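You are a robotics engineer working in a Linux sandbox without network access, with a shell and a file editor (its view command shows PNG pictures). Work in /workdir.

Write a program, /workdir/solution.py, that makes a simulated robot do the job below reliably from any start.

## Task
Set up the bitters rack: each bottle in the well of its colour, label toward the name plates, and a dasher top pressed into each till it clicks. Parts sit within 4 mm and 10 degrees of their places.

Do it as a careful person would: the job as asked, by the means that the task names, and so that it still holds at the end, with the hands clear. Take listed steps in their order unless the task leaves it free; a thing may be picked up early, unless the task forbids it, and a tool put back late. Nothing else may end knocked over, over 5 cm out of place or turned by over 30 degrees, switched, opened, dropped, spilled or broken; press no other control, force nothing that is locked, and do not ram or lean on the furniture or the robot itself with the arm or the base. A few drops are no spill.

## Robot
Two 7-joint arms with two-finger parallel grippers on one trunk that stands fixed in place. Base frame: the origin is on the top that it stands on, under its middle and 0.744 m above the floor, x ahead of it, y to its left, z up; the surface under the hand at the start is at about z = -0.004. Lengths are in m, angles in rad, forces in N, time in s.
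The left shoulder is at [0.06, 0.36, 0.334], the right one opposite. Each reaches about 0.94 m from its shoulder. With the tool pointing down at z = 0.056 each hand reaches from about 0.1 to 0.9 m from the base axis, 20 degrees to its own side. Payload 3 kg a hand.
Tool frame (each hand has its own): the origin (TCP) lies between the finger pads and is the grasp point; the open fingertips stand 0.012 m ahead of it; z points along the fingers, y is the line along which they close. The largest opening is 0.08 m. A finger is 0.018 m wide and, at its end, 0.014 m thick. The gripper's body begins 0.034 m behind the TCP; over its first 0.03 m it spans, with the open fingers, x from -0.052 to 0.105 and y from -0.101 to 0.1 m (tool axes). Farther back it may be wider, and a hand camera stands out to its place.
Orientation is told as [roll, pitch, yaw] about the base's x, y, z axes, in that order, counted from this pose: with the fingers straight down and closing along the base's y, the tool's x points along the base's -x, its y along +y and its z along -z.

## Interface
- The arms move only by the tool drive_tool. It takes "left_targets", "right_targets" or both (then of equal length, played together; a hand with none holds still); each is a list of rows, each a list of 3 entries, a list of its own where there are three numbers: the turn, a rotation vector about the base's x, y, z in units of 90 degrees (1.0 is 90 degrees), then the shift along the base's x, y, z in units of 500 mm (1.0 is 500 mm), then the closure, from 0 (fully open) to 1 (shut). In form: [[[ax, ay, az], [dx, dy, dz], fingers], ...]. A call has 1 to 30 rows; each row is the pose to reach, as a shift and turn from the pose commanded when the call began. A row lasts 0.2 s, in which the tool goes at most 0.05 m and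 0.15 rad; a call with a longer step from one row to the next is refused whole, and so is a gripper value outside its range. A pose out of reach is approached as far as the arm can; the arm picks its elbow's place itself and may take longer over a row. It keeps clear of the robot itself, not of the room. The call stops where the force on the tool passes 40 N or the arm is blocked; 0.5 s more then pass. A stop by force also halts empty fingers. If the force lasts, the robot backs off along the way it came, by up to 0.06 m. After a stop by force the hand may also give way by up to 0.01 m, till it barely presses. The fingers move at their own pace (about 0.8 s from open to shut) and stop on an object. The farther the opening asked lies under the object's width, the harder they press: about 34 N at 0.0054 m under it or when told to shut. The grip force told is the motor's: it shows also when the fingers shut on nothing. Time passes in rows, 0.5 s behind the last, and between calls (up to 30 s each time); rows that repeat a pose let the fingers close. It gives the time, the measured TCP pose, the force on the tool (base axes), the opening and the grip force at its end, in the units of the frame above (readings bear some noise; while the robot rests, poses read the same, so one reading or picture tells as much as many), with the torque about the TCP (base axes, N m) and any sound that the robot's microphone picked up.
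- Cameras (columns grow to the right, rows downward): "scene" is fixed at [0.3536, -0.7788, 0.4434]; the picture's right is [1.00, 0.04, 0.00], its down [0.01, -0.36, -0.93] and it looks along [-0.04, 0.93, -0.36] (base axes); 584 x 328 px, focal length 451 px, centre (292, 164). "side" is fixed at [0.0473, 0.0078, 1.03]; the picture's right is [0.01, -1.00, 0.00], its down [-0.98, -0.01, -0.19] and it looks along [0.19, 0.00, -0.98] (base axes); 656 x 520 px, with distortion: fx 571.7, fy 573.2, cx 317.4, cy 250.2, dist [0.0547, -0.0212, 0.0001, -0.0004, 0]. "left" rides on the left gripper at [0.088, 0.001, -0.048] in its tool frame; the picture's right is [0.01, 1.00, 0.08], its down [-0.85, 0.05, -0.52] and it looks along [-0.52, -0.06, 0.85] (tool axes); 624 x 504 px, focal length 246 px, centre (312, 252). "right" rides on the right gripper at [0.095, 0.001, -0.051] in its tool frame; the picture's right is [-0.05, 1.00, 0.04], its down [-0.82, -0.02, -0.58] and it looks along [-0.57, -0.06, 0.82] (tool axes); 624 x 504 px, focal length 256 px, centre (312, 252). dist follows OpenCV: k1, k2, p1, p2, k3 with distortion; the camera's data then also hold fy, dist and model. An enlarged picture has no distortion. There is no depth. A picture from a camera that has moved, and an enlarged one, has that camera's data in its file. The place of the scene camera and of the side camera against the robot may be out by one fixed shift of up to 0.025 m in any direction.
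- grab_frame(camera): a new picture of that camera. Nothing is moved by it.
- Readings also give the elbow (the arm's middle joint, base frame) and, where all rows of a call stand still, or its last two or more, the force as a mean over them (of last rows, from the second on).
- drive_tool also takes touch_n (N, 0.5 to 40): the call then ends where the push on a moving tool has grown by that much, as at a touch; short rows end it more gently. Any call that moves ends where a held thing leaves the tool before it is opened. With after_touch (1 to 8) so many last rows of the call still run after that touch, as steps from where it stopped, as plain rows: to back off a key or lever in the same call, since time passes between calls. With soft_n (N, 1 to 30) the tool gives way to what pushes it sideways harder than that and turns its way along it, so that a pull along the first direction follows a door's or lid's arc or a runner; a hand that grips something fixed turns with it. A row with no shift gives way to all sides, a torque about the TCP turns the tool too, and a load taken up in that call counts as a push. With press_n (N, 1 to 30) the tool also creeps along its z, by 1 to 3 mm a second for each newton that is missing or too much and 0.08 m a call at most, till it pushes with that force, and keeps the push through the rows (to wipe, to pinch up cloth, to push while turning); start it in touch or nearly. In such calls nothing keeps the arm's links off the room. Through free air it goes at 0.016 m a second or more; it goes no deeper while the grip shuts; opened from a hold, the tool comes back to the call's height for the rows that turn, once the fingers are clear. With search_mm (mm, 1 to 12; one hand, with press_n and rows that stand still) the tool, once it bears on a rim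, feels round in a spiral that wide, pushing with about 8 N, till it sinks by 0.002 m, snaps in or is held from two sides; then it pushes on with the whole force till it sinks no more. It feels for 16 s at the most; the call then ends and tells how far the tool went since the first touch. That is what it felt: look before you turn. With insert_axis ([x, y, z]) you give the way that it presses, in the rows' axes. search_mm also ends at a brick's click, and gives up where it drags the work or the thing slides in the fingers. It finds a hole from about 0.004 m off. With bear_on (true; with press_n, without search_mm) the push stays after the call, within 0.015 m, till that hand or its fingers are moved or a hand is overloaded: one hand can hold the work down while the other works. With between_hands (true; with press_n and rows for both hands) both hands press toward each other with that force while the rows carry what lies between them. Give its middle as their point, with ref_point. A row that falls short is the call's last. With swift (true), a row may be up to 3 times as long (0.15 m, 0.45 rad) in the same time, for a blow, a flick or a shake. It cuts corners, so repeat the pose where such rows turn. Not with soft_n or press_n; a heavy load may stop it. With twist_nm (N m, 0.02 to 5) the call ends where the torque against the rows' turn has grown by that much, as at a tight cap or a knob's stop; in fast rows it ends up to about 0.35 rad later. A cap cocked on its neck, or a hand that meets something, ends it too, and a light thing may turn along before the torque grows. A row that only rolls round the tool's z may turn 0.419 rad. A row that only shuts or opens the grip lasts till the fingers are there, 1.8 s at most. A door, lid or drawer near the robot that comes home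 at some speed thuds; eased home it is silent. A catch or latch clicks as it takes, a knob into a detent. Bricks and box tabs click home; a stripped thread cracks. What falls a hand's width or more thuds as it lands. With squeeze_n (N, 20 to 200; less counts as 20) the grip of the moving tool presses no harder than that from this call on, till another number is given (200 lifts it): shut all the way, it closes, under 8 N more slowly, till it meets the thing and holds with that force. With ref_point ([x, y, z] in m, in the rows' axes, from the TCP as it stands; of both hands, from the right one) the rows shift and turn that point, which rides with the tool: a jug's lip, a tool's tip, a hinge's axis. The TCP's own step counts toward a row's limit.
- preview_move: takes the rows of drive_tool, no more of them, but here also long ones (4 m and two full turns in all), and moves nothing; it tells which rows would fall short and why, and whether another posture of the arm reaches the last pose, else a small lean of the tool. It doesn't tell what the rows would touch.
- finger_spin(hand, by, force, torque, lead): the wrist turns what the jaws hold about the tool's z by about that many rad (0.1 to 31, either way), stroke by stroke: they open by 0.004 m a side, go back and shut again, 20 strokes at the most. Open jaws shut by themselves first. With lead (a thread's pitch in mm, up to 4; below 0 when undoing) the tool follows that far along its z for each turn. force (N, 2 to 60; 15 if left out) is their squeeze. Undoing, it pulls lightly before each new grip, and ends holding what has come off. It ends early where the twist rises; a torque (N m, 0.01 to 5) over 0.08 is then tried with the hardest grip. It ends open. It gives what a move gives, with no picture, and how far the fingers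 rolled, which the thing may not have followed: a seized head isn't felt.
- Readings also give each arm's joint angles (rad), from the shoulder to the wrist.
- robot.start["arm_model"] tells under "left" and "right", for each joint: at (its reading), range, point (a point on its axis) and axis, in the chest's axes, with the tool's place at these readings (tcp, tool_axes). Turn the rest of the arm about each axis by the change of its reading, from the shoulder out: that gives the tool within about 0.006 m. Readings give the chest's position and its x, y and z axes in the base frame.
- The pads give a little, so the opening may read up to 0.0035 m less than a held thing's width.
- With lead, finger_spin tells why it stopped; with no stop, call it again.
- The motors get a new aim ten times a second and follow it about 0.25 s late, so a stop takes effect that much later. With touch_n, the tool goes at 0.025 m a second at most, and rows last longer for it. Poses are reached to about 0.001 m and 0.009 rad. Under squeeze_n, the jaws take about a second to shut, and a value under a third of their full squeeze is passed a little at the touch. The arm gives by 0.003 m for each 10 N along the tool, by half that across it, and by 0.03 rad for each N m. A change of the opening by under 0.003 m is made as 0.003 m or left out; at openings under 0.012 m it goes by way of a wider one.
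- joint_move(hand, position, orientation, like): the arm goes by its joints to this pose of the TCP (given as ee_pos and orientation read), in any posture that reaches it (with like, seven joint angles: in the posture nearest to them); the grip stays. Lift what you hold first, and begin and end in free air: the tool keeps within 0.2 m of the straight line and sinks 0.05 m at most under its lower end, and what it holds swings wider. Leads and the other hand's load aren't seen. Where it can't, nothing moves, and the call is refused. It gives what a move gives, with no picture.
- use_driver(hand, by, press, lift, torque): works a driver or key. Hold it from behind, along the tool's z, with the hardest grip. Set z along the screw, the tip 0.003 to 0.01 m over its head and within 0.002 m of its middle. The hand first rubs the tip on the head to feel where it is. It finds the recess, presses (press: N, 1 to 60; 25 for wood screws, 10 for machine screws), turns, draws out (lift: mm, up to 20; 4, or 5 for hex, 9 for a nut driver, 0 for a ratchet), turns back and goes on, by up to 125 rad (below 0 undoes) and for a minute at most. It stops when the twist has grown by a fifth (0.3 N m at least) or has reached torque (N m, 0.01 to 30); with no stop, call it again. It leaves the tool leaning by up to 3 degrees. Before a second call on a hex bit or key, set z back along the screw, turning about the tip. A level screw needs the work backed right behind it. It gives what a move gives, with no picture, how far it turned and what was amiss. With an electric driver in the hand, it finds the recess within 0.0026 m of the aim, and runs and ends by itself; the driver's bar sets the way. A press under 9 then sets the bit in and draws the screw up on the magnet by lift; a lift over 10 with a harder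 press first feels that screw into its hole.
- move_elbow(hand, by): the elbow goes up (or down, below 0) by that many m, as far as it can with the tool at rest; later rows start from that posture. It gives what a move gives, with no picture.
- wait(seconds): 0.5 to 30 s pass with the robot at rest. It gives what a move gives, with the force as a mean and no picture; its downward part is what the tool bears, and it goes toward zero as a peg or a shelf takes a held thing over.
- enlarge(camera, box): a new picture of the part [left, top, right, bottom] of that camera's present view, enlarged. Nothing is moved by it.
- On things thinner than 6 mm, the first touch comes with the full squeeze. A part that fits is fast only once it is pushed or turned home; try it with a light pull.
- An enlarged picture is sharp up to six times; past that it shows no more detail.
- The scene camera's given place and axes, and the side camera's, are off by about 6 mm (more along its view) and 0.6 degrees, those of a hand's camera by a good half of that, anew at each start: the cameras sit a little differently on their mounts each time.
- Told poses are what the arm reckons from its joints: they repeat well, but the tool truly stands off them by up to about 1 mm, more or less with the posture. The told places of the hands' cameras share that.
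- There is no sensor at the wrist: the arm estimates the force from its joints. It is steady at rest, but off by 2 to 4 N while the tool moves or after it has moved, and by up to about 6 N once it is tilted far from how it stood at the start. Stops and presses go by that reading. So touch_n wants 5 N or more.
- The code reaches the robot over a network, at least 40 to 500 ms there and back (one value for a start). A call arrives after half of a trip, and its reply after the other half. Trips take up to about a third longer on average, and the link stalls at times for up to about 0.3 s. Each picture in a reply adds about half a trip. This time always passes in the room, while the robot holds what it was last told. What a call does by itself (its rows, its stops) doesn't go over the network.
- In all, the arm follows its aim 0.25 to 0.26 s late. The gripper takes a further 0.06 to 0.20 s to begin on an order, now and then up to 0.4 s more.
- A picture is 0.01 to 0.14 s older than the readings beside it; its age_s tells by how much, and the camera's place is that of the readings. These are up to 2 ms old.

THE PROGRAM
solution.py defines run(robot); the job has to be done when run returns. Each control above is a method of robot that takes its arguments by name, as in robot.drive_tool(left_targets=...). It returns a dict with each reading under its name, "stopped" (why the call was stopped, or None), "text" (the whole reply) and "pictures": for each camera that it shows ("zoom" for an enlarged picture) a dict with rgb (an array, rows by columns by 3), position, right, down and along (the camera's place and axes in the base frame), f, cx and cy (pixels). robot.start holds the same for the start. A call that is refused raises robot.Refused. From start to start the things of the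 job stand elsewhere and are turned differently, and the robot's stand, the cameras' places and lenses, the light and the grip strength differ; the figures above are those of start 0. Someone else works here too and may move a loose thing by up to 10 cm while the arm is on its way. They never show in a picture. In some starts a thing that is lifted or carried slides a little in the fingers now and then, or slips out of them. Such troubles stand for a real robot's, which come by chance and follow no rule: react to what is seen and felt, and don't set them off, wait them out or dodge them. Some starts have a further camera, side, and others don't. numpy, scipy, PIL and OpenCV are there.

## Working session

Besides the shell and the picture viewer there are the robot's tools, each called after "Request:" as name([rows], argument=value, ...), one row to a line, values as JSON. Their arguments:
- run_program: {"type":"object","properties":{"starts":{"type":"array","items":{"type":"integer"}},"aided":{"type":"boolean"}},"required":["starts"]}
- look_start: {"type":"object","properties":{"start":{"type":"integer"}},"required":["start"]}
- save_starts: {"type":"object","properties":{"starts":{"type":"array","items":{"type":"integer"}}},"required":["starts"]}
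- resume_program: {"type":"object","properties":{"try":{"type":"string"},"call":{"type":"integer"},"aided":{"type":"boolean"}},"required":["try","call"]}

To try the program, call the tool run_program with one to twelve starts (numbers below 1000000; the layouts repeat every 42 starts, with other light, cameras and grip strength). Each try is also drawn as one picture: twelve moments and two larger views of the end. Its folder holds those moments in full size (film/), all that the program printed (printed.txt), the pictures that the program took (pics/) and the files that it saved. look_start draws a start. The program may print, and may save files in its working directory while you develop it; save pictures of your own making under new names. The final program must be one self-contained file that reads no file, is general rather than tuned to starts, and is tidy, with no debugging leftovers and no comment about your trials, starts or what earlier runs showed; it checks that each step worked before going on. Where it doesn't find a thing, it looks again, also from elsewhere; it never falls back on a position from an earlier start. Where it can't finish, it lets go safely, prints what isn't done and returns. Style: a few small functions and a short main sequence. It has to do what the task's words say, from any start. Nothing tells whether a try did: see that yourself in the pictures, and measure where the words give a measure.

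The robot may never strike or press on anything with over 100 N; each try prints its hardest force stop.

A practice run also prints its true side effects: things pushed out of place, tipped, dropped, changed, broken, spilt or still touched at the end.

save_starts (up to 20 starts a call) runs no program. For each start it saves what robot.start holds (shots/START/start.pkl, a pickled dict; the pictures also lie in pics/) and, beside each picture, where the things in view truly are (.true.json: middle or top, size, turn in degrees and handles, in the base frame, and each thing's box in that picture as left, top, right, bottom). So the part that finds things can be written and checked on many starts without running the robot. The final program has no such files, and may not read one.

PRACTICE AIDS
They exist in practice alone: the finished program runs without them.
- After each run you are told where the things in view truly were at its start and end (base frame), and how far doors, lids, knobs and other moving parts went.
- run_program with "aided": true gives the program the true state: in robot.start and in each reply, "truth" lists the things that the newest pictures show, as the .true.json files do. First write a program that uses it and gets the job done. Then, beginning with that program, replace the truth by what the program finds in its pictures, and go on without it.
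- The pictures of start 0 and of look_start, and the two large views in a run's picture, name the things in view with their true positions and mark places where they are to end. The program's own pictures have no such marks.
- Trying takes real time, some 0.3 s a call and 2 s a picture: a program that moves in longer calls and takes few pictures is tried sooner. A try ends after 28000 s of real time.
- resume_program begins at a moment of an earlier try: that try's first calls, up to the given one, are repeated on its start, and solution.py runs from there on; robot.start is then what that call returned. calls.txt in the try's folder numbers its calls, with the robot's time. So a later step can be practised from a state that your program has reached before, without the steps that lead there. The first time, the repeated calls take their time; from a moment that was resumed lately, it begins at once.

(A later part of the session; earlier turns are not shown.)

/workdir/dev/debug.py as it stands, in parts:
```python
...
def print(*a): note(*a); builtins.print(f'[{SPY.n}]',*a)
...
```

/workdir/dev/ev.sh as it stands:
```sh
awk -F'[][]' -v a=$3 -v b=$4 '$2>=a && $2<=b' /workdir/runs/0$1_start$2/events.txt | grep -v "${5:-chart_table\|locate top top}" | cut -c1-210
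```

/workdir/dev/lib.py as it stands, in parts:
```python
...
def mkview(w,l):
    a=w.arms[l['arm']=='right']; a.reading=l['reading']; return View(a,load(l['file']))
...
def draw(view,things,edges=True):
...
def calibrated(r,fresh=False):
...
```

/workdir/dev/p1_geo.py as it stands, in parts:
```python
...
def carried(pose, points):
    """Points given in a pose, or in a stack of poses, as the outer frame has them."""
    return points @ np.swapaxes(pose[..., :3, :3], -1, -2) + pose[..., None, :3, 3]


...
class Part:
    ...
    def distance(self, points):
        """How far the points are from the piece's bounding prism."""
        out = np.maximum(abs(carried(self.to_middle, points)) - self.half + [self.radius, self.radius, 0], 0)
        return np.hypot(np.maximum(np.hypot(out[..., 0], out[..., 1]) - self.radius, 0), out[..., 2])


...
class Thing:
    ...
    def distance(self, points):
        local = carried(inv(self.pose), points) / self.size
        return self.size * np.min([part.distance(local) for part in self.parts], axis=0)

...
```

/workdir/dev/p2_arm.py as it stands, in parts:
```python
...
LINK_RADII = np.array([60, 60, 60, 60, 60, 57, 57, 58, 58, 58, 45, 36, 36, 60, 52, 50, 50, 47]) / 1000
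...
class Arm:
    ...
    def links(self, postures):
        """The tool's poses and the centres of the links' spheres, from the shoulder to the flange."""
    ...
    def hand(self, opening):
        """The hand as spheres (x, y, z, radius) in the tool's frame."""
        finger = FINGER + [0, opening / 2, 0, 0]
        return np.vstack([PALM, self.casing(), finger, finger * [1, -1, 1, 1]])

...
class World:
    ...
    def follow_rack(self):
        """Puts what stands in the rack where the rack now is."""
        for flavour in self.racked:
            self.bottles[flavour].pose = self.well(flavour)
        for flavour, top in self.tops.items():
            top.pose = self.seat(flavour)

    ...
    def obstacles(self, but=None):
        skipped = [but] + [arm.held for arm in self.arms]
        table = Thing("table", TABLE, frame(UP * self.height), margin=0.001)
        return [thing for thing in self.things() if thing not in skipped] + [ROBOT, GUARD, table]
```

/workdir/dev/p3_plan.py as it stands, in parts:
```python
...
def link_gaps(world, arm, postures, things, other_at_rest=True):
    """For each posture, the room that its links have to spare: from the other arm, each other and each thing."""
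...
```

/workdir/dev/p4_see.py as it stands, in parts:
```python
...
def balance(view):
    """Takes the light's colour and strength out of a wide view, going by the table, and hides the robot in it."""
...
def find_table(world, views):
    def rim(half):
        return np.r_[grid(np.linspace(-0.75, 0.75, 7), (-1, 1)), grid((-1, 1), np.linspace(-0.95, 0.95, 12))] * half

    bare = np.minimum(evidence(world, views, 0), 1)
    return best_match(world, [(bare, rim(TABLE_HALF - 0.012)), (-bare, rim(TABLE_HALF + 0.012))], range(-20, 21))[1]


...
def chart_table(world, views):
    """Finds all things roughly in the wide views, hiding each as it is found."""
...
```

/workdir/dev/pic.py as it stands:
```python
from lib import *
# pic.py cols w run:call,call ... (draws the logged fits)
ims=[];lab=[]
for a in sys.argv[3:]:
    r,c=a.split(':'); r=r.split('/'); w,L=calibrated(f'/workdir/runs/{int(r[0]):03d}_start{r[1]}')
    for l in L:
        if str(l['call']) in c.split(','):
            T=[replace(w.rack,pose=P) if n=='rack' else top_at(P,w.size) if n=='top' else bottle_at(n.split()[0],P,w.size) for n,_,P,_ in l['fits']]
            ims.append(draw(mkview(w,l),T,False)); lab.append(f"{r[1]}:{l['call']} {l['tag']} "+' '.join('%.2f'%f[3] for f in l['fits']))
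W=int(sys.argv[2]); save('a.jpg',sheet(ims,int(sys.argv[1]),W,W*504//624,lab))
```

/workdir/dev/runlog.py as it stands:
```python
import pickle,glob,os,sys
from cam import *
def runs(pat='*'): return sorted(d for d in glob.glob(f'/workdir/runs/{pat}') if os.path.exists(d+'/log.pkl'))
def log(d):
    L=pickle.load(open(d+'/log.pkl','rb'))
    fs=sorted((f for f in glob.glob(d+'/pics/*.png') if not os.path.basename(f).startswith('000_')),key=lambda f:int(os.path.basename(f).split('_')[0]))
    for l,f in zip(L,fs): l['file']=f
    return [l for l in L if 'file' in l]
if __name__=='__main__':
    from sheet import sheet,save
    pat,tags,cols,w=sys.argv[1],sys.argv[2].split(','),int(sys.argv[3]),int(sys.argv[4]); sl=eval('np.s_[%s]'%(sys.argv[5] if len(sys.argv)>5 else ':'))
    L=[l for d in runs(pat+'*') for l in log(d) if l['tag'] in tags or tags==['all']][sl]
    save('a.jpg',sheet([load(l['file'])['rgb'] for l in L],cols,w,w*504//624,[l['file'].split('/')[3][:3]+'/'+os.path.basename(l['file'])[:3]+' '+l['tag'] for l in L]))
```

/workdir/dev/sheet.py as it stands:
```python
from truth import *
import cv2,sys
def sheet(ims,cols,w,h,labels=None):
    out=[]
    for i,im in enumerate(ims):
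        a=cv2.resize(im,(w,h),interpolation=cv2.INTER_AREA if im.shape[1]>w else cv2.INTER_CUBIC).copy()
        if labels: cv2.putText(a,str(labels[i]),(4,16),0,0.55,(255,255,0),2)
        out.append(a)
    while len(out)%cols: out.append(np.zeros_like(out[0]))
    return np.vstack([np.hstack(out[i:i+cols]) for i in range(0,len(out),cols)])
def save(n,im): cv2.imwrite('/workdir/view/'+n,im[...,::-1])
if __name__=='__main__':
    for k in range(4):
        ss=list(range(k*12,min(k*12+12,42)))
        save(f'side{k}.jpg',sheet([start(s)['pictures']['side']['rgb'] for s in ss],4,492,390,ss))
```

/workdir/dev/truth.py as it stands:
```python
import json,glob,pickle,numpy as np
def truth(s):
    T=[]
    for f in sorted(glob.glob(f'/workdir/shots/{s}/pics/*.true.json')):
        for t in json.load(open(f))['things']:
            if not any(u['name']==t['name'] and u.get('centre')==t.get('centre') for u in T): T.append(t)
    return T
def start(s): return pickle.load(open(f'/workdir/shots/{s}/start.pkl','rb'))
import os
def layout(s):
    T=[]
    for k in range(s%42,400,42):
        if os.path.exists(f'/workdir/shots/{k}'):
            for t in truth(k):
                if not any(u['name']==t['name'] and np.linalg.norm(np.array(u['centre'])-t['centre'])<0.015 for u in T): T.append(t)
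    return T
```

```bash
cd /workdir/dev; cat > w1.py <<'E'
from lib import *
r=sys.argv[1]; w,L=calibrated(r)
S=[l for l in L if l['tag']=='survey'][:6]
V=[mkview(w,l) for l in S]; w.table_pose=find_table(w,[balance(v) for v in V]); chart_table(w,V)
T={t['name']:t for l in S for t in l['truth']}
for k,b in w.bottles.items(): print(k,b.place,T[[n for n in T if k in n and 'bottle' in n][0]]['centre'])
save('a.jpg',sheet([draw(mkview(w,l),list(w.bottles.values()),False) for l in S],3,520,420,['']*6))
E
OMP_NUM_THREADS=1 python3 w1.py /workdir/runs/024_start95; sh ev.sh 24 86 160 230 xxx; sed -n 185,208p ../runs/024_start86/calls.txt | cut -c1-250
```

```text
lavender [ 0.08 -0.11 -0.01] [0.083, -0.108, 0.042]
lemon [ 0.44  0.22 -0.01] [0.437, 0.219, 0.042]
cherry [ 0.21 -0.26 -0.01] [0.211, -0.26, 0.042]
celery [ 0.2   0.08 -0.01] [0.196, 0.082, 0.042]
orange [ 0.35  0.24 -0.01] [0.353, 0.235, 0.042]
[165] locate bottle cherry bottle 0.54 [0.  2.5 0. ] [0.  0.  0.4]
[167] locate bottle lemon bottle 0.67 [ 1.6 -1.1  0. ] [ 0.   0.  25.5]
[169] locate bottle lemon bottle 0.79 [-3.   1.9  0. ] [0.  0.  0.3]
[172] locate bottle lemon bottle 0.78 [-0.8 -1.4  0. ] [ 0.   0.  -1.2]
[172] plan lemon bottle [ 0.186  0.287 -0.008] left [ 0.84 -0.22 -0.02  2.98 -0.26  1.24 -3.26]
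[177] locate re_bottle lemon bottle 0.44 [ 3.6 -6.9  0. ] [0.  0.  0.2]
[181] fetch lemon  l c7.2 w18.2 tilt 50
[185] glide off 0.54 0.0 [ 0.14 -0.39  0.63  2.61 -0.04  1.73 -2.89] [ 0.68 -0.32  0.1   2.61 -0.13  1.74 -2.74]
[188] glide off 0.62 0.001 [-0.58 -0.03  1.26  2.62  0.15  1.32 -2.34] [ 0.04 -0.01  0.64  2.62  0.13  1.32 -2.33]
[191] glide off 0.76 0.001 [-1.31  0.32  1.89  2.63  0.34  0.92 -1.8 ] [-0.56 -0.22  1.15  2.58  0.82  1.18 -2.17]
[191] REFUSED joint_move it found no way there; nothing moved [-1.31  0.32  1.89  2.63  0.34  0.92 -1.8 ] [-0.555, -0.225, 1.148, 2.581, 0.822, 1.18, -2.173]
[193] glide off 0.76 0.0 [-1.31  0.32  1.89  2.63  0.34  0.92 -1.8 ] [-0.56 -0.22  1.14  2.58  0.82  1.18 -2.18]
[195] glide off 1.8 0.0 [-2.04  0.68  2.51  2.64  0.52  0.51 -1.25] [-0.52 -0.74  0.71  2.55  1.41  1.27 -1.77]
[195] REFUSED joint_move it found no way there; nothing moved [-2.04  0.68  2.51  2.64  0.52  0.51 -1.25] [-0.524, -0.735, 0.71, 2.546, 1.407, 1.271, -1.77]
[198] glide off 1.78 0.001 [-2.04  0.68  2.51  2.64  0.52  0.51 -1.25] [-0.56 -0.75  0.73  2.54  1.42  1.3  -1.77]
[203] ! drive_tool left stopped in row 3 (left hand): the force on the tool passed its limit at 60 N (the readings {}
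[203] glide off 0.39 0.048 [-0.96  0.51  1.28  2.7   0.85  0.18 -1.87] [-0.78  0.12  1.07  2.64  1.05  0.52 -1.88]
[204] ! joint_move left stopped (left hand): the force on the tool passed its limit at 48 N (the readings are from {'posture': ([-0.96, 0.51, 1.28, 2.7, 0.85, 0.18, -1.87], [-0.801, 0.133, 1.087, 2.642, 1.033, 
[204] Setback: the left arm fell short of its goal.
[209] glide off 0.49 0.001 [ 0.06 -0.45  0.33  2.66  0.35  1.4  -2.39] [-0.43 -0.59  0.79  2.63  0.53  1.51 -2.59]
[212] glide off 0.48 0.0 [ 0.84 -0.22 -0.02  2.98 -0.26  1.24 -3.26] [ 0.4  -0.24  0.47  2.98 -0.16  1.22 -3.36]
185 404.6 s drive_tool
186 406.3 s joint_move
187 406.4 s preview_move
188 408.7 s drive_tool
189 410.4 s joint_move
190 410.6 s preview_move
191 413.2 s drive_tool
192 413.5 s preview_move
193 415.1 s drive_tool
194 415.2 s preview_move
195 419.9 s drive_tool
196 420.1 s preview_move
197 426.8 s drive_tool
198 427.6 s drive_tool
199 427.7 s preview_move
200 431.8 s drive_tool
201 432.9 s joint_move
202 433.1 s preview_move
203 434.2 s drive_tool
204 435.3 s joint_move
205 437.7 s drive_tool
206 438.1 s preview_move
207 441.9 s drive_tool
208 442.0 s preview_move
```

View /workdir/view/a.jpg

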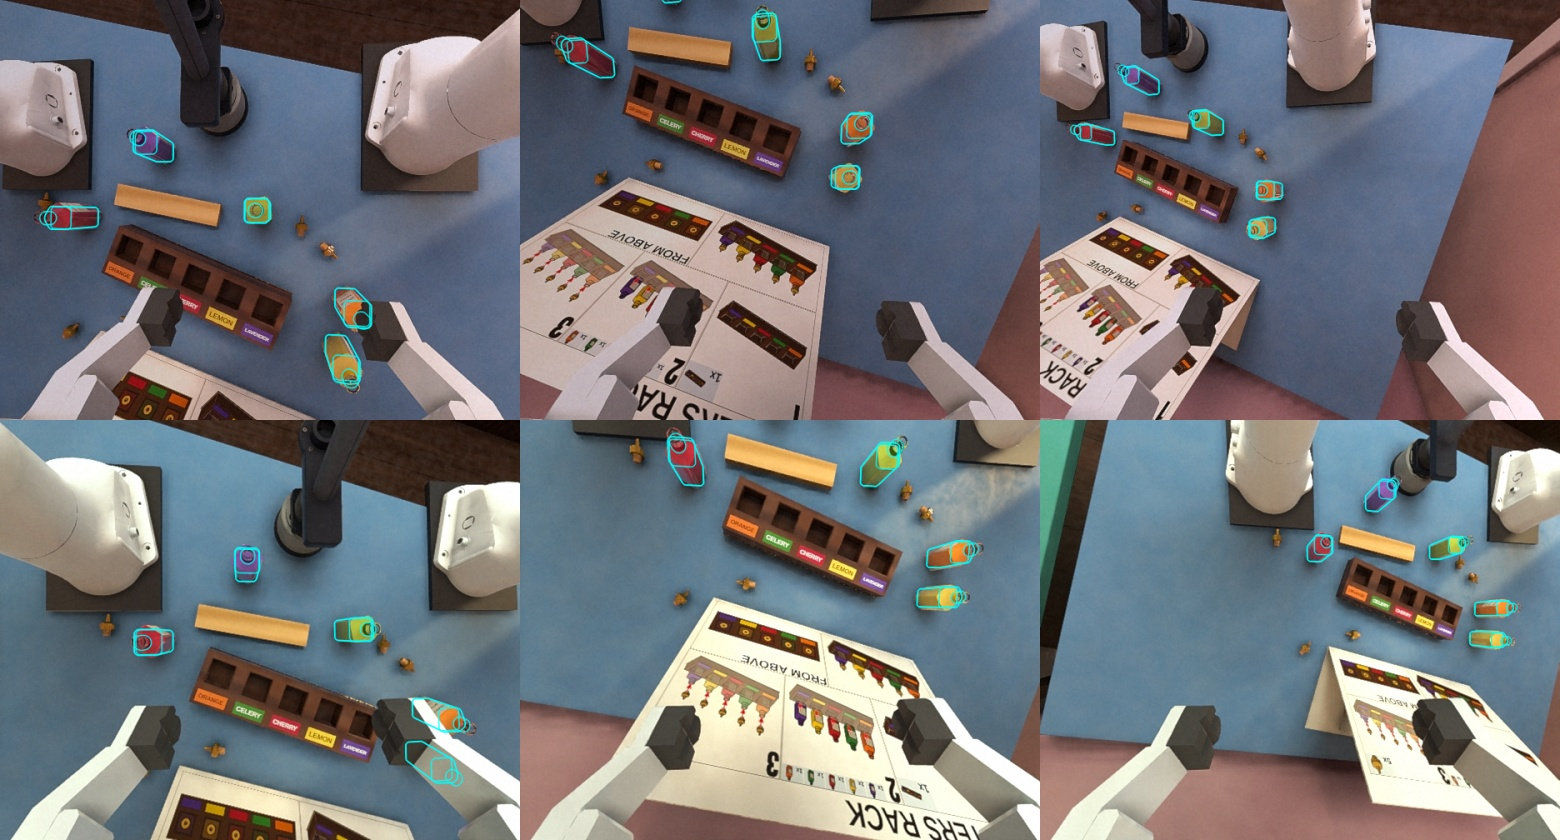

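```bash
cd /workdir/dev; cat t4.py | head -40; cat > w2.py <<'E'
from lib import *
r='/workdir/runs/024_start86'; w,L=calibrated(r)
for l in L:
    if 160<l['call']<260 and l['truth']:
        print(l['call'],l['tag'],[(t['name'][:6],t['centre'],round(t['yaw']),round(t['tilt'])) for t in l['truth'] if 'lemon' in t['name'] or 'rack' in t['name']])
S=[l for l in L if l['tag']=='survey'][:6]
V=[mkview(w,l) for l in S]; w.table_pose=find_table(w,[balance(v) for v in V]); chart_table(w,V)
w.racked={'orange','celery','cherry'}; w.follow_rack()
a=w.arms[0]
for q in ([-0.78,0.12,1.07,2.64,1.05,0.52,-1.88],[-0.96,0.51,1.28,2.7,0.85,0.18,-1.87],[-2.04,0.68,2.51,2.64,0.52,0.51,-1.25],[-0.56,-0.75,0.73,2.54,1.42,1.3,-1.77]):
    q=np.array([q]); P,links=a.links(q); print(P[0]); H=a.hand(.02)
    for t in w.obstacles():
        d=t.distance(links[0])-LINK_RADII; e=t.distance(carried(P[0],H[:,:3]))-H[:,3]
        print('  ',t.name,'links %.3f (%d)'%(d[4:].min(),4+d[4:].argmin()),'hand %.3f'%e.min())
    print(link_gaps(w,a,q,[]))
E
OMP_NUM_THREADS=1 python3 w2.py; ls ../runs/024_start86 ../runs/024_start86/film
```

```text
from lib import *
def world_for(s,racked=True):
    w=blank(); T=layout(s); u=[u for u in T if 'rack' in u['name']][0]; sz=u['size'][0]/.35; h=u['foot_top_z'][0]
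    at=lambda u:frame([*u['centre'][:2],h],UP*np.radians(u['yaw']))
    w.rack=Thing('rack',RACK,at(u),sz)
    for a in w.arms:
        eye,target=np.multiply(LOOKOUTS[-1],[1,a.side,1]); a.rest=a.solve(lookout(a,eye,target,Y)[None],np.array([[-0.1,-0.3,0,2,0,1.8,-0.1]]))[0][0]
    f=f'/workdir/dev/tables/{s%42}.pkl'; w.table_pose=pickle.load(open(f,'rb')) if os.path.exists(f) else frame([.35,0,0]); w.fixtures=[walls_at(w.table_pose)]; widen_rests(w)
    for a in w.arms: a.reading=dict(a.reading); a.reading[a.name+'_joint angles']=a.rest
    for u in T:
        if 'bottle' in u['name']: w.bottles[u['name'].split()[0]]=from_t(u,sz)
        if 'top' in u['name']: w.loose_tops.append(from_t(u,sz))
        if 'leaf' in u['name']: w.fixtures.append(Thing('leaflet',LEAFLET,at(u)@frame(-Y*.1),1.03,.012))
        if 'block' in u['name']: w.fixtures.append(Thing('block',BLOCK if u['centre'][2]-h<.012 else BLOCK_ON_EDGE,at(u),sz,.005))
    if racked: w.bottles={f:bottle_at(f,w.well(f),sz) for f in FLAVOURS}; w.racked=set(FLAVOURS)
    return w
def desc(w,p):
    if not p: return '--'
    P=p.thing.pose@p.grip; p.arm.reading[p.arm.name+'_width']=p.opening
    try: n=len(route(w,p.arm,p.posture))
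    except Setback: n='NOWAY'; p.arm.barred=[]
    return '%s c%.0f t%.0f o%.0f r%s'%(p.arm.name[0],p.cost,np.degrees(np.arccos(min(1,-P[2,2]))),norm((P[:3,3]-p.thing.place)[:2])*1000,n)
if __name__=='__main__':
  for s,c in ((9,(.08,-.014)),(12,(.121,-.248)),(8,(.125,-.241)),(13,(.164,-.424)),(21,(.024,-.213)),(23,(.098,-.242)),(24,(.098,-.462)),(33,(.158,-.259)))[int(sys.argv[1])::2]:
    w=world_for(s); t=min(w.loose_tops,key=lambda t:norm(t.place[:2]-c)); w.loose_tops=[t]; P=t.pose; o=[]; t0=time.time()
    for k in (0,45,90,135):
        t.pose=P@spin(X,k); o.append(desc(w,plan_pick(w,t,shifting_grips(t))))
    print(s,o,'%.0fs'%(time.time()-t0))
165 bottle [('bitter', [0.478, 0.056, 0.009], 103, 0), ('lemon ', [0.188, 0.288, 0.041], -65, 0)]
167 bottle [('bitter', [0.478, 0.056, 0.009], 103, 0), ('lemon ', [0.188, 0.288, 0.041], -65, 0)]
169 bottle [('bitter', [0.478, 0.056, 0.009], 103, 0), ('lemon ', [0.188, 0.288, 0.041], -65, 0)]
172 bottle [('bitter', [0.478, 0.056, 0.009], 103, 0), ('lemon ', [0.188, 0.288, 0.041], -65, 0)]
177 re_bottle [('bitter', [0.478, 0.056, 0.009], 103, 0), ('lemon ', [0.188, 0.288, 0.041], -65, 0)]
223 survey [('bitter', [0.478, 0.056, 0.009], 103, 0), ('lemon ', [0.191, 0.279, 0.041], -65, 0)]
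225 survey [('bitter', [0.478, 0.056, 0.009], 103, 0), ('lemon ', [0.191, 0.279, 0.041], -65, 0)]
227 survey [('bitter', [0.478, 0.056, 0.009], 103, 0), ('lemon ', [0.191, 0.279, 0.041], -65, 0)]
231 survey [('bitter', [0.478, 0.056, 0.009], 103, 0), ('lemon ', [0.191, 0.279, 0.041], -65, 0)]
233 survey [('bitter', [0.478, 0.056, 0.009], 103, 0), ('lemon ', [0.191, 0.279, 0.041], -65, 0)]
235 survey [('bitter', [0.478, 0.056, 0.009], 103, 0), ('lemon ', [0.191, 0.279, 0.041], -65, 0)]
237 top [('bitter', [0.478, 0.056, 0.009], 103, 0), ('lemon ', [0.191, 0.279, 0.041], -65, 0)]
239 top [('bitter', [0.478, 0.056, 0.009], 103, 0), ('lemon ', [0.191, 0.279, 0.041], -65, 0)]
241 top [('bitter', [0.478, 0.056, 0.009], 103, 0), ('lemon ', [0.191, 0.279, 0.041], -65, 0)]
243 top [('bitter', [0.478, 0.056, 0.009], 103, 0), ('lemon ', [0.191, 0.279, 0.041], -65, 0)]
245 top [('bitter', [0.478, 0.056, 0.009], 103, 0), ('lemon ', [0.191, 0.279, 0.041], -65, 0)]
249 bottle [('bitter', [0.478, 0.056, 0.009], 103, 0), ('lemon ', [0.191, 0.279, 0.041], -65, 0)]
251 bottle [('bitter', [0.478, 0.056, 0.009], 103, 0), ('lemon ', [0.191, 0.279, 0.041], -65, 0)]
257 re_bottle [('bitter', [0.478, 0.056, 0.009], 103, 0), ('lemon ', [0.191, 0.279, 0.041], -65, 0)]
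[[-0.35  0.93 -0.    0.45]
 [ 0.79  0.3  -0.54  0.2 ]
 [-0.51 -0.2  -0.84  0.13]
 [ 0.    0.    0.    1.  ]]
   rack links 0.172 (17) hand 0.083
   leaflet links 0.159 (17) hand 0.068
   block links 0.319 (17) hand 0.232
   walls links 0.237 (15) hand 0.205
   lavender bottle links 0.440 (17) hand 0.368
   lemon bottle links 0.197 (13) hand 0.188
   cherry bottle links 0.202 (17) hand 0.116
   celery bottle links 0.258 (17) hand 0.180
   orange bottle links 0.317 (17) hand 0.246
   top links 0.301 (17) hand 0.207
   top links 0.490 (17) hand 0.400
   top links 0.474 (17) hand 0.393
   top links 0.634 (17) hand 0.559
   top links 0.404 (17) hand 0.317
   robot links 0.162 (12) hand 0.254
   guard links 0.175 (13) hand 0.231
   table links 0.204 (17) hand 0.114
[[0.34 0.1 ]]
[[-0.29  0.96 -0.01  0.43]
 [ 0.77  0.23 -0.6   0.17]
 [-0.57 -0.18 -0.8   0.1 ]
 [ 0.    0.    0.    1.  ]]
   rack links 0.131 (17) hand 0.051
   leaflet links 0.156 (17) hand 0.067
   block links 0.270 (17) hand 0.184
   walls links 0.256 (6) hand 0.232
   lavender bottle links 0.404 (17) hand 0.334
   lemon bottle links 0.146 (13) hand 0.163
   cherry bottle links 0.165 (17) hand 0.085
   celery bottle links 0.224 (17) hand 0.152
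   orange bottle links 0.285 (17) hand 0.219
   top links 0.253 (17) hand 0.157
   top links 0.446 (17) hand 0.357
   top links 0.438 (17) hand 0.359
   top links 0.598 (17) hand 0.522
   top links 0.365 (17) hand 0.278
   robot links 0.143 (12) hand 0.239
   guard links 0.136 (13) hand 0.207
   table links 0.166 (17) hand 0.074
[[0.34 0.08]]
[[-0.15  0.97  0.19  0.45]
 [ 0.62  0.24 -0.75  0.12]
 [-0.77  0.   -0.64  0.41]
 [ 0.    0.    0.    1.  ]]
   rack links 0.397 (13) hand 0.322
   leaflet links 0.311 (17) hand 0.228
   block links 0.477 (13) hand 0.409
   walls links 0.170 (6) hand 0.229
   lavender bottle links 0.533 (17) hand 0.432
   lemon bottle links 0.345 (13) hand 0.348
   cherry bottle links 0.376 (17) hand 0.292
   celery bottle links 0.406 (17) hand 0.316
   orange bottle links 0.443 (17) hand 0.347
   top links 0.477 (13) hand 0.395
   top links 0.601 (17) hand 0.515
   top links 0.595 (17) hand 0.495
   top links 0.718 (17) hand 0.617
   top links 0.545 (17) hand 0.448
   robot links 0.203 (4) hand 0.320
   guard links 0.160 (4) hand 0.341
   table links 0.418 (13) hand 0.359
[[0.23 0.13]]
[[-0.15  0.97  0.18  0.45]
 [ 0.62  0.24 -0.75  0.12]
 [-0.77  0.   -0.64  0.41]
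 [ 0.    0.    0.    1.  ]]
   rack links 0.419 (17) hand 0.321
   leaflet links 0.311 (17) hand 0.228
   block links 0.485 (13) hand 0.407
   walls links 0.288 (16) hand 0.231
   lavender bottle links 0.531 (17) hand 0.430
   lemon bottle links 0.364 (13) hand 0.347
   cherry bottle links 0.374 (17) hand 0.290
   celery bottle links 0.404 (17) hand 0.314
   orange bottle links 0.441 (17) hand 0.345
   top links 0.477 (17) hand 0.393
   top links 0.599 (17) hand 0.513
   top links 0.593 (17) hand 0.493
   top links 0.716 (17) hand 0.615
   top links 0.543 (17) hand 0.447
   robot links 0.097 (5) hand 0.319
   guard links 0.088 (4) hand 0.340
   table links 0.449 (13) hand 0.358
[[0.22 0.09]]
../runs/024_start86:
cal.pkl
calls.txt
events.txt
film
film.png
log.pkl
pics
printed.txt
solution.py

../runs/024_start86/film:
00_0s.png
01_35s.png
02_86s.png
03_116s.png
04_189s.png
05_265s.png
06_372s.png
07_512s.png
08_718s.png
09_854s.png
10_1000s.png
11_1114s.png
```

```bash
cd /workdir/dev; grep -c "REFUSED" ../runs/02[0-4]_*/events.txt | grep -v ":0"; grep "'posture'\|REFUSED" ../runs/02[0-4]_*/events.txt | cut -c9-260; grep -h "locate re_bottle" ../runs/02[0-4]_*/events.txt | awk '{print $6}' | sort | uniq -c | head -20; grep "locate re_bottle" ../runs/02[0-4]_*/events.txt | awk '$6<0.6' | cut -c9-; python3 pic.py 3 520 24/86:169,172,177,257
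```

```text
../runs/020_start13/events.txt:2
../runs/020_start16/events.txt:1
../runs/020_start17/events.txt:1
../runs/021_start21/events.txt:4
../runs/021_start22/events.txt:5
../runs/021_start23/events.txt:1
../runs/021_start24/events.txt:2
../runs/021_start28/events.txt:1
../runs/021_start29/events.txt:1
../runs/021_start30/events.txt:1
../runs/021_start31/events.txt:2
../runs/022_start38/events.txt:1
../runs/024_start86/events.txt:3
../runs/024_start88/events.txt:2
../runs/024_start89/events.txt:2
../runs/024_start91/events.txt:1
020_start13/events.txt:[152] REFUSED joint_move it found no way there; nothing moved [ 0.92  0.38  0.59  2.44 -0.27 -0.1  -0.21] [0.115, 0.042, 0.44, 2.276, -0.108, 0.934, -0.328]
020_start13/events.txt:[347] ! joint_move left  {'posture': ([0.07, -0.03, -0.44, 2.57, -0.95, 0.4, -1.61], [-0.298, -0.028, -0.079, 2.574, -0.927, 0.393, -1.628])}
020_start13/events.txt:[366] REFUSED joint_move it found no way there; nothing moved [-1.35  0.14  2.    1.94  0.57  1.63 -2.08] [-0.536, -0.105, 1.08, 1.918, 0.733, 1.747, -2.211]
020_start16/events.txt:[156] REFUSED joint_move it found no way there; nothing moved [ 0.13  0.41  1.6   2.34 -0.79  1.21 -2.63] [0.37, -0.051, 0.874, 2.292, -0.072, 1.478, -1.593]
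020_start17/events.txt:[39] REFUSED joint_move it found no way there; nothing moved [ 0.96  0.9   0.61  1.1  -0.88  1.82 -1.02] [0.428, 0.88, 0.932, 1.482, -0.552, 1.436, -0.422]
020_start20/events.txt:[104] ! joint_move right  {'posture': ([0.37, -0.0, 0.1, 2.37, 0.17, 1.0, -2.65], [-0.019, -0.003, 0.494, 2.365, 0.173, 1.005, -2.646])}
020_start20/events.txt:[299] ! joint_move right  {'posture': ([-0.57, -0.03, 0.14, 2.58, 0.93, 1.04, 0.68], [-0.239, -0.028, -0.192, 2.581, 0.929, 1.038, 0.681])}
021_start21/events.txt:[110] REFUSED joint_move it found no way there; nothing moved [-0.17  0.49  0.98  2.27  0.22  0.58 -1.73] [-1.335, -0.569, 2.063, 2.176, 1.236, 1.119, -2.334]
021_start21/events.txt:[134] REFUSED joint_move it found no way there; nothing moved [ 0.72  1.28  1.1   1.06 -0.81  1.29 -1.45] [0.353, 0.494, 0.703, 1.637, -0.37, 1.496, -0.862]
021_start21/events.txt:[376] REFUSED joint_move it found no way there; nothing moved [ 1.18  0.39  0.37  2.36 -0.55  0.13  0.31] [0.761, 0.216, 0.284, 2.251, -0.37, 0.616, 0.126]
021_start21/events.txt:[378] REFUSED joint_move it found no way there; nothing moved [ 1.38  0.54  0.14  2.31 -0.63 -0.    0.4 ] [0.932, 0.447, 0.585, 2.323, -0.857, 0.204, 0.531]
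021_start22/events.txt:[82] REFUSED joint_move it found no way there; nothing moved [-1.6   0.27  1.88  2.49 -0.04  1.02 -1.44] [-0.86, -0.19, 1.138, 2.477, 0.417, 1.1, -1.812]
021_start22/events.txt:[86] REFUSED joint_move it found no way there; nothing moved [-2.17  0.59  2.57  2.5   0.04  0.75 -0.75] [-0.649, -0.723, 0.778, 2.41, 1.033, 1.213, -1.45]
021_start22/events.txt:[196] REFUSED joint_move it found no way there; nothing moved [-0.4  -0.3   0.38  2.21 -0.    2.08 -3.28] [-1.883, 0.627, 2.107, 2.197, -0.194, 2.142, -2.681]
021_start22/events.txt:[396] REFUSED joint_move it found no way there; nothing moved [-0.99 -0.1   1.08  2.61  0.12  0.75  0.2 ] [-1.744, 0.215, 1.773, 2.601, -0.323, 0.785, 0.524]
021_start22/events.txt:[400] REFUSED joint_move it found no way there; nothing moved [-0.65 -0.28  0.71  2.6  -0.14  0.95 -0.47] [-1.923, 0.485, 2.011, 2.539, -0.752, 1.22, 0.016]
021_start23/events.txt:[174] REFUSED joint_move it found no way there; nothing moved [ 0.85 -0.43  0.73  2.73 -0.03  1.29  1.17] [0.826, -0.689, 0.56, 2.239, -0.094, 1.965, 0.888]
021_start24/events.txt:[37] REFUSED joint_move it found no way there; nothing moved [ 1.11  0.97  0.41  0.94 -0.86  1.73 -1.27] [-0.361, 0.644, 1.068, 2.227, 1.122, 0.532, 1.0]
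021_start24/events.txt:[76] REFUSED joint_move it found no way there; nothing moved [ 1.43  0.95 -0.33  0.93 -0.22  1.59 -1.55] [0.766, 0.874, 0.29, 1.314, -0.007, 1.262, -0.744]
021_start24/events.txt:[150] ! joint_move right  {'posture': ([0.59, -0.0, 0.07, 2.62, -0.87, 0.71, -0.88], [0.243, -0.005, 0.424, 2.62, -0.866, 0.707, -0.885])}
021_start26/events.txt:[356] ! joint_move left  {'posture': ([0.14, -0.02, 0.64, 2.24, 0.4, 1.28, -0.06], [0.483, -0.016, 0.305, 2.238, 0.391, 1.281, -0.058])}
021_start27/events.txt:[314] ! joint_move right  {'posture': ([0.43, -0.04, -0.21, 2.58, -0.81, 1.14, -0.61], [0.129, -0.038, 0.089, 2.578, -0.803, 1.126, -0.618])}
021_start28/events.txt:[42] REFUSED joint_move it found no way there; nothing moved [ 1.28  0.94 -0.01  0.95 -0.56  1.73 -0.85] [0.583, 0.864, 0.541, 1.333, -0.248, 1.431, -0.225]
021_start29/events.txt:[371] REFUSED joint_move it found no way there; nothing moved [ 0.75  0.94  0.73  1.4  -0.48  1.51  0.34] [0.593, 1.1, 1.005, 1.386, -0.724, 1.609, 0.463]
021_start30/events.txt:[39] REFUSED joint_move it found no way there; nothing moved [ 0.85  0.87  0.62  1.25 -0.67  1.95  0.53] [0.113, -0.305, 0.19, 2.59, 1.269, 1.211, 0.599]
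021_start30/events.txt:[53] ! joint_move right  {'posture': ([0.66, -0.02, 0.09, 2.48, 0.23, 1.17, 0.55], [0.316, -0.024, 0.433, 2.485, 0.234, 1.173, 0.541])}
021_start30/events.txt:[128] ! joint_move left stopped (left hand): the arm was blocked; the commanded pose is now the measured one {'omething, up to 34 N': '', 'posture': ([-0.87, -0.44, -0.19, 2.92, -0.03, 1.25, 0.02], [-0.661, -0.365, -0.105, 2.552,
021_start31/events.txt:[252] REFUSED joint_move it found no way there; nothing moved [ 0.98  0.78  0.4   1.53 -0.67  1.31 -0.54] [0.119, 0.169, 0.363, 1.698, 0.606, 1.709, -2.136]
021_start31/events.txt:[281] REFUSED joint_move it found no way there; nothing moved [ 1.45  0.74 -0.19  1.56 -0.27  1.18 -0.76] [0.508, 0.122, 0.058, 1.932, 0.159, 1.246, 0.272]
021_start32/events.txt:[454] ! joint_move right  {'posture': ([-0.67, -0.04, 0.12, 2.56, 0.72, 1.19, 0.57], [-0.368, -0.038, -0.182, 2.564, 0.717, 1.182, 0.578])}
022_start17/events.txt:[161] ! joint_move right  {'posture': ([0.42, -0.01, 0.12, 2.6, -0.29, 0.75, -0.62], [0.105, -0.01, 0.435, 2.601, -0.281, 0.752, -0.627])}
022_start24/events.txt:[126] ! joint_move right  {'posture': ([0.62, -0.0, 0.04, 2.62, -0.87, 0.71, -0.88], [0.262, -0.003, 0.403, 2.618, -0.866, 0.705, -0.88])}
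022_start30/events.txt:[259] ! joint_move right  {'posture': ([0.3, -0.02, 0.16, 1.9, 0.62, 1.76, -2.25], [-0.052, -0.023, 0.506, 1.895, 0.623, 1.768, -2.251])}
022_start30/events.txt:[300] ! joint_move right  {'posture': ([0.77, -0.02, -1.1, 2.76, 2.18, 0.15, 0.69], [0.344, -0.014, -0.675, 2.77, 2.168, 0.159, 0.705])}
022_start33/events.txt:[65] ! joint_move left  {'posture': ([0.69, -0.02, 0.05, 2.42, -0.31, 1.3, -1.96], [0.361, -0.024, 0.379, 2.423, -0.307, 1.299, -1.96])}
022_start34/events.txt:[285] ! joint_move right  {'posture': ([-0.69, -0.01, 0.18, 2.55, 0.88, 1.08, 0.66], [-0.155, -0.012, -0.353, 2.555, 0.873, 1.075, 0.661])}
022_start36/events.txt:[307] ! joint_move left  {'posture': ([0.47, 0.03, 0.05, 2.59, 1.49, 1.01, 0.11], [0.155, 0.033, 0.363, 2.588, 1.487, 0.997, 0.108])}
022_start38/events.txt:[192] REFUSED joint_move it found no way there; nothing moved [ 0.32  0.39  1.28  2.48 -0.65  0.65 -2.41] [0.059, 0.213, 0.909, 2.342, -0.464, 0.988, -1.876]
022_start39/events.txt:[91] ! joint_move left  {'posture': ([0.61, 0.03, 0.28, 2.48, -0.0, 1.49, 1.19], [0.297, 0.03, 0.599, 2.478, -0.005, 1.487, 1.192])}
022_start39/events.txt:[326] ! joint_move left  {'posture': ([0.31, -0.02, 0.31, 2.22, -0.65, 1.76, -0.32], [0.634, -0.016, -0.005, 2.224, -0.654, 1.758, -0.319])}
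022_start39/events.txt:[369] ! joint_move right  {'posture': ([-0.57, -0.02, 0.2, 2.58, 0.92, 1.05, 0.66], [-0.187, -0.017, -0.176, 2.578, 0.918, 1.042, 0.67])}
022_start39/events.txt:[399] ! joint_move right  {'posture': ([0.39, -0.0, -0.2, 2.56, -0.88, 1.07, -0.65], [0.028, -0.005, 0.159, 2.56, -0.885, 1.07, -0.646])}
022_start41/events.txt:[113] ! joint_move right  {'posture': ([0.62, -0.02, 0.21, 2.49, -1.16, 0.84, -0.93], [0.297, -0.021, 0.525, 2.492, -1.155, 0.834, -0.939])}
024_start86/events.txt:[191] REFUSED joint_move it found no way there; nothing moved [-1.31  0.32  1.89  2.63  0.34  0.92 -1.8 ] [-0.555, -0.225, 1.148, 2.581, 0.822, 1.18, -2.173]
024_start86/events.txt:[195] REFUSED joint_move it found no way there; nothing moved [-2.04  0.68  2.51  2.64  0.52  0.51 -1.25] [-0.524, -0.735, 0.71, 2.546, 1.407, 1.271, -1.77]
024_start86/events.txt:[204] ! joint_move left stopped (left hand): the force on the tool passed its limit at 48 N (the readings are from {'posture': ([-0.96, 0.51, 1.28, 2.7, 0.85, 0.18, -1.87], [-0.801, 0.133, 1.087, 2.642, 1.033, 0.515, -1.868])}
024_start86/events.txt:[254] REFUSED joint_move it found no way there; nothing moved [-1.12  1.14  1.63  2.9  -0.97  1.83  0.57] [-0.19, 0.311, 1.033, 2.585, -0.559, 1.963, 0.576]
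024_start87/events.txt:[93] ! joint_move left  {'posture': ([0.9, -0.01, -0.14, 2.24, -0.09, 0.57, -2.93], [0.555, -0.009, 0.206, 2.239, -0.079, 0.564, -2.946])}
024_start88/events.txt:[122] REFUSED joint_move it found no way there; nothing moved [ 0.5   0.68  0.91  2.15 -0.08  0.34 -1.14] [-0.04, 0.101, 0.892, 2.03, 0.021, 0.532, -0.846]
024_start88/events.txt:[236] REFUSED joint_move it found no way there; nothing moved [-0.68  0.99  1.76  2.89 -1.06  1.26  0.62] [-0.745, 1.126, 2.442, 2.513, -0.487, 1.854, 0.545]
024_start89/events.txt:[566] REFUSED joint_move it found no way there; nothing moved [ 1.29  0.61 -0.05  1.75  0.23  0.89  0.88] [0.375, 0.225, -0.026, 1.684, 0.173, 1.593, 0.384]
024_start89/events.txt:[569] REFUSED joint_move it found no way there; nothing moved [ 1.29  0.73 -0.04  1.73  0.25  0.79  0.86] [0.817, 0.681, 0.492, 1.745, -0.201, 0.883, 1.15]
024_start90/events.txt:[24] ! joint_move right  {'posture': ([-0.03, -0.02, 0.29, 2.61, 1.23, 1.01, 0.31], [0.319, -0.016, -0.068, 2.613, 1.223, 1.007, 0.314])}
024_start91/events.txt:[244] REFUSED joint_move it found no way there; nothing moved [ 0.4   0.23  1.21  2.99 -1.33  0.88 -0.03] [0.106, -0.405, 0.628, 2.506, -0.778, 1.272, -0.218]
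024_start91/events.txt:[399] ! joint_move right  {'posture': ([-0.25, 0.01, 0.19, 2.58, -0.64, 0.84, -0.27], [-0.705, 0.007, 0.648, 2.585, -0.637, 0.841, -0.265])}
024_start91/events.txt:[517] ! joint_move right  {'posture': ([1.04, 0.02, 0.09, 2.09, -0.13, 1.11, -0.68], [1.36, 0.023, -0.23, 2.094, -0.117, 1.105, -0.679])}
024_start92/events.txt:[421] ! joint_move right  {'posture': ([0.03, -0.04, 0.53, 2.28, 0.17, 1.38, -1.69], [0.347, -0.038, 0.222, 2.281, 0.155, 1.382, -1.681])}
024_start94/events.txt:[23] ! joint_move right  {'posture': ([-0.35, -0.03, 0.27, 2.64, 1.09, 1.17, 0.21], [0.087, -0.03, -0.171, 2.642, 1.082, 1.162, 0.216])}
      1 0.35
      1 0.44
      1 0.45
      2 0.47
      1 0.48
      2 0.49
      1 0.50
      1 0.51
      2 0.52
      5 0.53
      1 0.55
      3 0.56
      1 0.57
      8 0.58
      6 0.59
      3 0.60
     10 0.61
     14 0.62
     11 0.63
     17 0.64
020_start14/events.txt:[215] locate re_bottle lavender bottle 0.57 [0.4 0.  0. ] [ 0.   0.  -0.3]
020_start14/events.txt:[274] locate re_bottle lavender bottle 0.59 [0.2 1.2 0. ] [ 0.   0.  -0.4]
020_start15/events.txt:[120] locate re_bottle cherry bottle 0.59 [-0.3  0.5  0. ] [ 0.   0.  -0.6]
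020_start16/events.txt:[260] locate re_bottle lavender bottle 0.58 [0.1 0.4 0. ] [ 0.   0.  -0.7]
020_start17/events.txt:[232] locate re_bottle cherry bottle 0.53 [-0.6 -1.3  0. ] [0.  0.  0.8]
020_start20/events.txt:[182] locate re_bottle lavender bottle 0.58 [ 0.3 -0.9  0. ] [0.  0.  0.3]
021_start21/events.txt:[209] locate re_bottle lavender bottle 0.58 [ 0.4 -0.2  0. ] [0.  0.  0.1]
021_start22/events.txt:[185] locate re_bottle lemon bottle 0.59 [-0.5  0.3  0. ] [0.  0.  0.7]
021_start23/events.txt:[265] locate re_bottle lavender bottle 0.53 [-0.5 -1.2  0. ] [ 0.   0.  -0.7]
021_start24/events.txt:[230] locate re_bottle lavender bottle 0.47 [-0.2  0.3  0. ] [ 0.   0.  -0.7]
021_start25/events.txt:[215] locate re_bottle lavender bottle 0.56 [-0.5  1.1  0. ] [ 0.  0. -0.]
021_start27/events.txt:[190] locate re_bottle lemon bottle 0.58 [0.2 0.  0. ] [ 0.   0.  -0.2]
021_start27/events.txt:[231] locate re_bottle lavender bottle 0.59 [ 0.1 -0.4  0. ] [ 0.   0.  -0.6]
021_start28/events.txt:[268] locate re_bottle lavender bottle 0.35 [ 0.4 -1.   0. ] [0.  0.  0.1]
021_start31/events.txt:[199] locate re_bottle lavender bottle 0.55 [-0.   0.3  0. ] [0.  0.  0.9]
021_start32/events.txt:[207] locate re_bottle lavender bottle 0.53 [-0.5  1.5  0. ] [0.  0.  0.8]
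022_start17/events.txt:[151] locate re_bottle cherry bottle 0.56 [-1.  -1.2  0. ] [0.  0.  0.7]
022_start24/events.txt:[211] locate re_bottle lavender bottle 0.49 [-0.2 -0.2  0. ] [ 0.   0.  -0.2]
022_start30/events.txt:[216] locate re_bottle lavender bottle 0.58 [-0.3 -0.6  0. ] [0.  0.  0.3]
022_start33/events.txt:[224] locate re_bottle lavender bottle 0.51 [0.2 1.3 0. ] [0.  0.  0.5]
022_start34/events.txt:[231] locate re_bottle lavender bottle 0.58 [ 0.5 -0.2  0. ] [0. 0. 0.]
022_start35/events.txt:[193] locate re_bottle lavender bottle 0.56 [0.5 0.4 0. ] [ 0.   0.  -1.3]
022_start36/events.txt:[197] locate re_bottle lavender bottle 0.47 [ 0.3 -1.   0. ] [0.  0.  0.2]
022_start37/events.txt:[225] locate re_bottle lavender bottle 0.50 [ 1.6 -0.6  0. ] [0.  0.  2.3]
022_start37/events.txt:[257] locate re_bottle lavender bottle 0.58 [0.1 0.5 0. ] [0.  0.  0.8]
022_start38/events.txt:[195] locate re_bottle lavender bottle 0.48 [4.  1.4 0. ] [ 0.   0.  -0.4]
022_start41/events.txt:[218] locate re_bottle lavender bottle 0.53 [ 0.4 -0.8  0. ] [0.  0.  0.4]
024_start108/events.txt:[213] locate re_bottle lavender bottle 0.45 [-0.2 -0.8  0. ] [ 0.   0.  -0.4]
024_start85/events.txt:[171] locate re_bottle cherry bottle 0.59 [0.2 0.1 0. ] [0.  0.  0.1]
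024_start86/events.txt:[177] locate re_bottle lemon bottle 0.44 [ 3.6 -6.9  0. ] [0.  0.  0.2]
024_start86/events.txt:[294] locate re_bottle lavender bottle 0.49 [-3.4  2.9  0. ] [ 0.   0.  -0.2]
024_start87/events.txt:[224] locate re_bottle lavender bottle 0.52 [0.7 0.4 0. ] [0.  0.  6.4]
024_start88/events.txt:[239] locate re_bottle lavender bottle 0.52 [ 0.2 -0.8  0. ] [ 0.   0.  -0.3]
024_start89/events.txt:[239] locate re_bottle lavender bottle 0.53 [ 0.6 -0.9  0. ] [ 0.   0.  -0.2]
024_start91/events.txt:[128] locate re_bottle cherry bottle 0.58 [-0.   1.3  0. ] [0.  0.  1.4]
024_start92/events.txt:[280] locate re_bottle lemon bottle 0.59 [ 0.2 -0.8  0. ] [0. 0. 0.]
```

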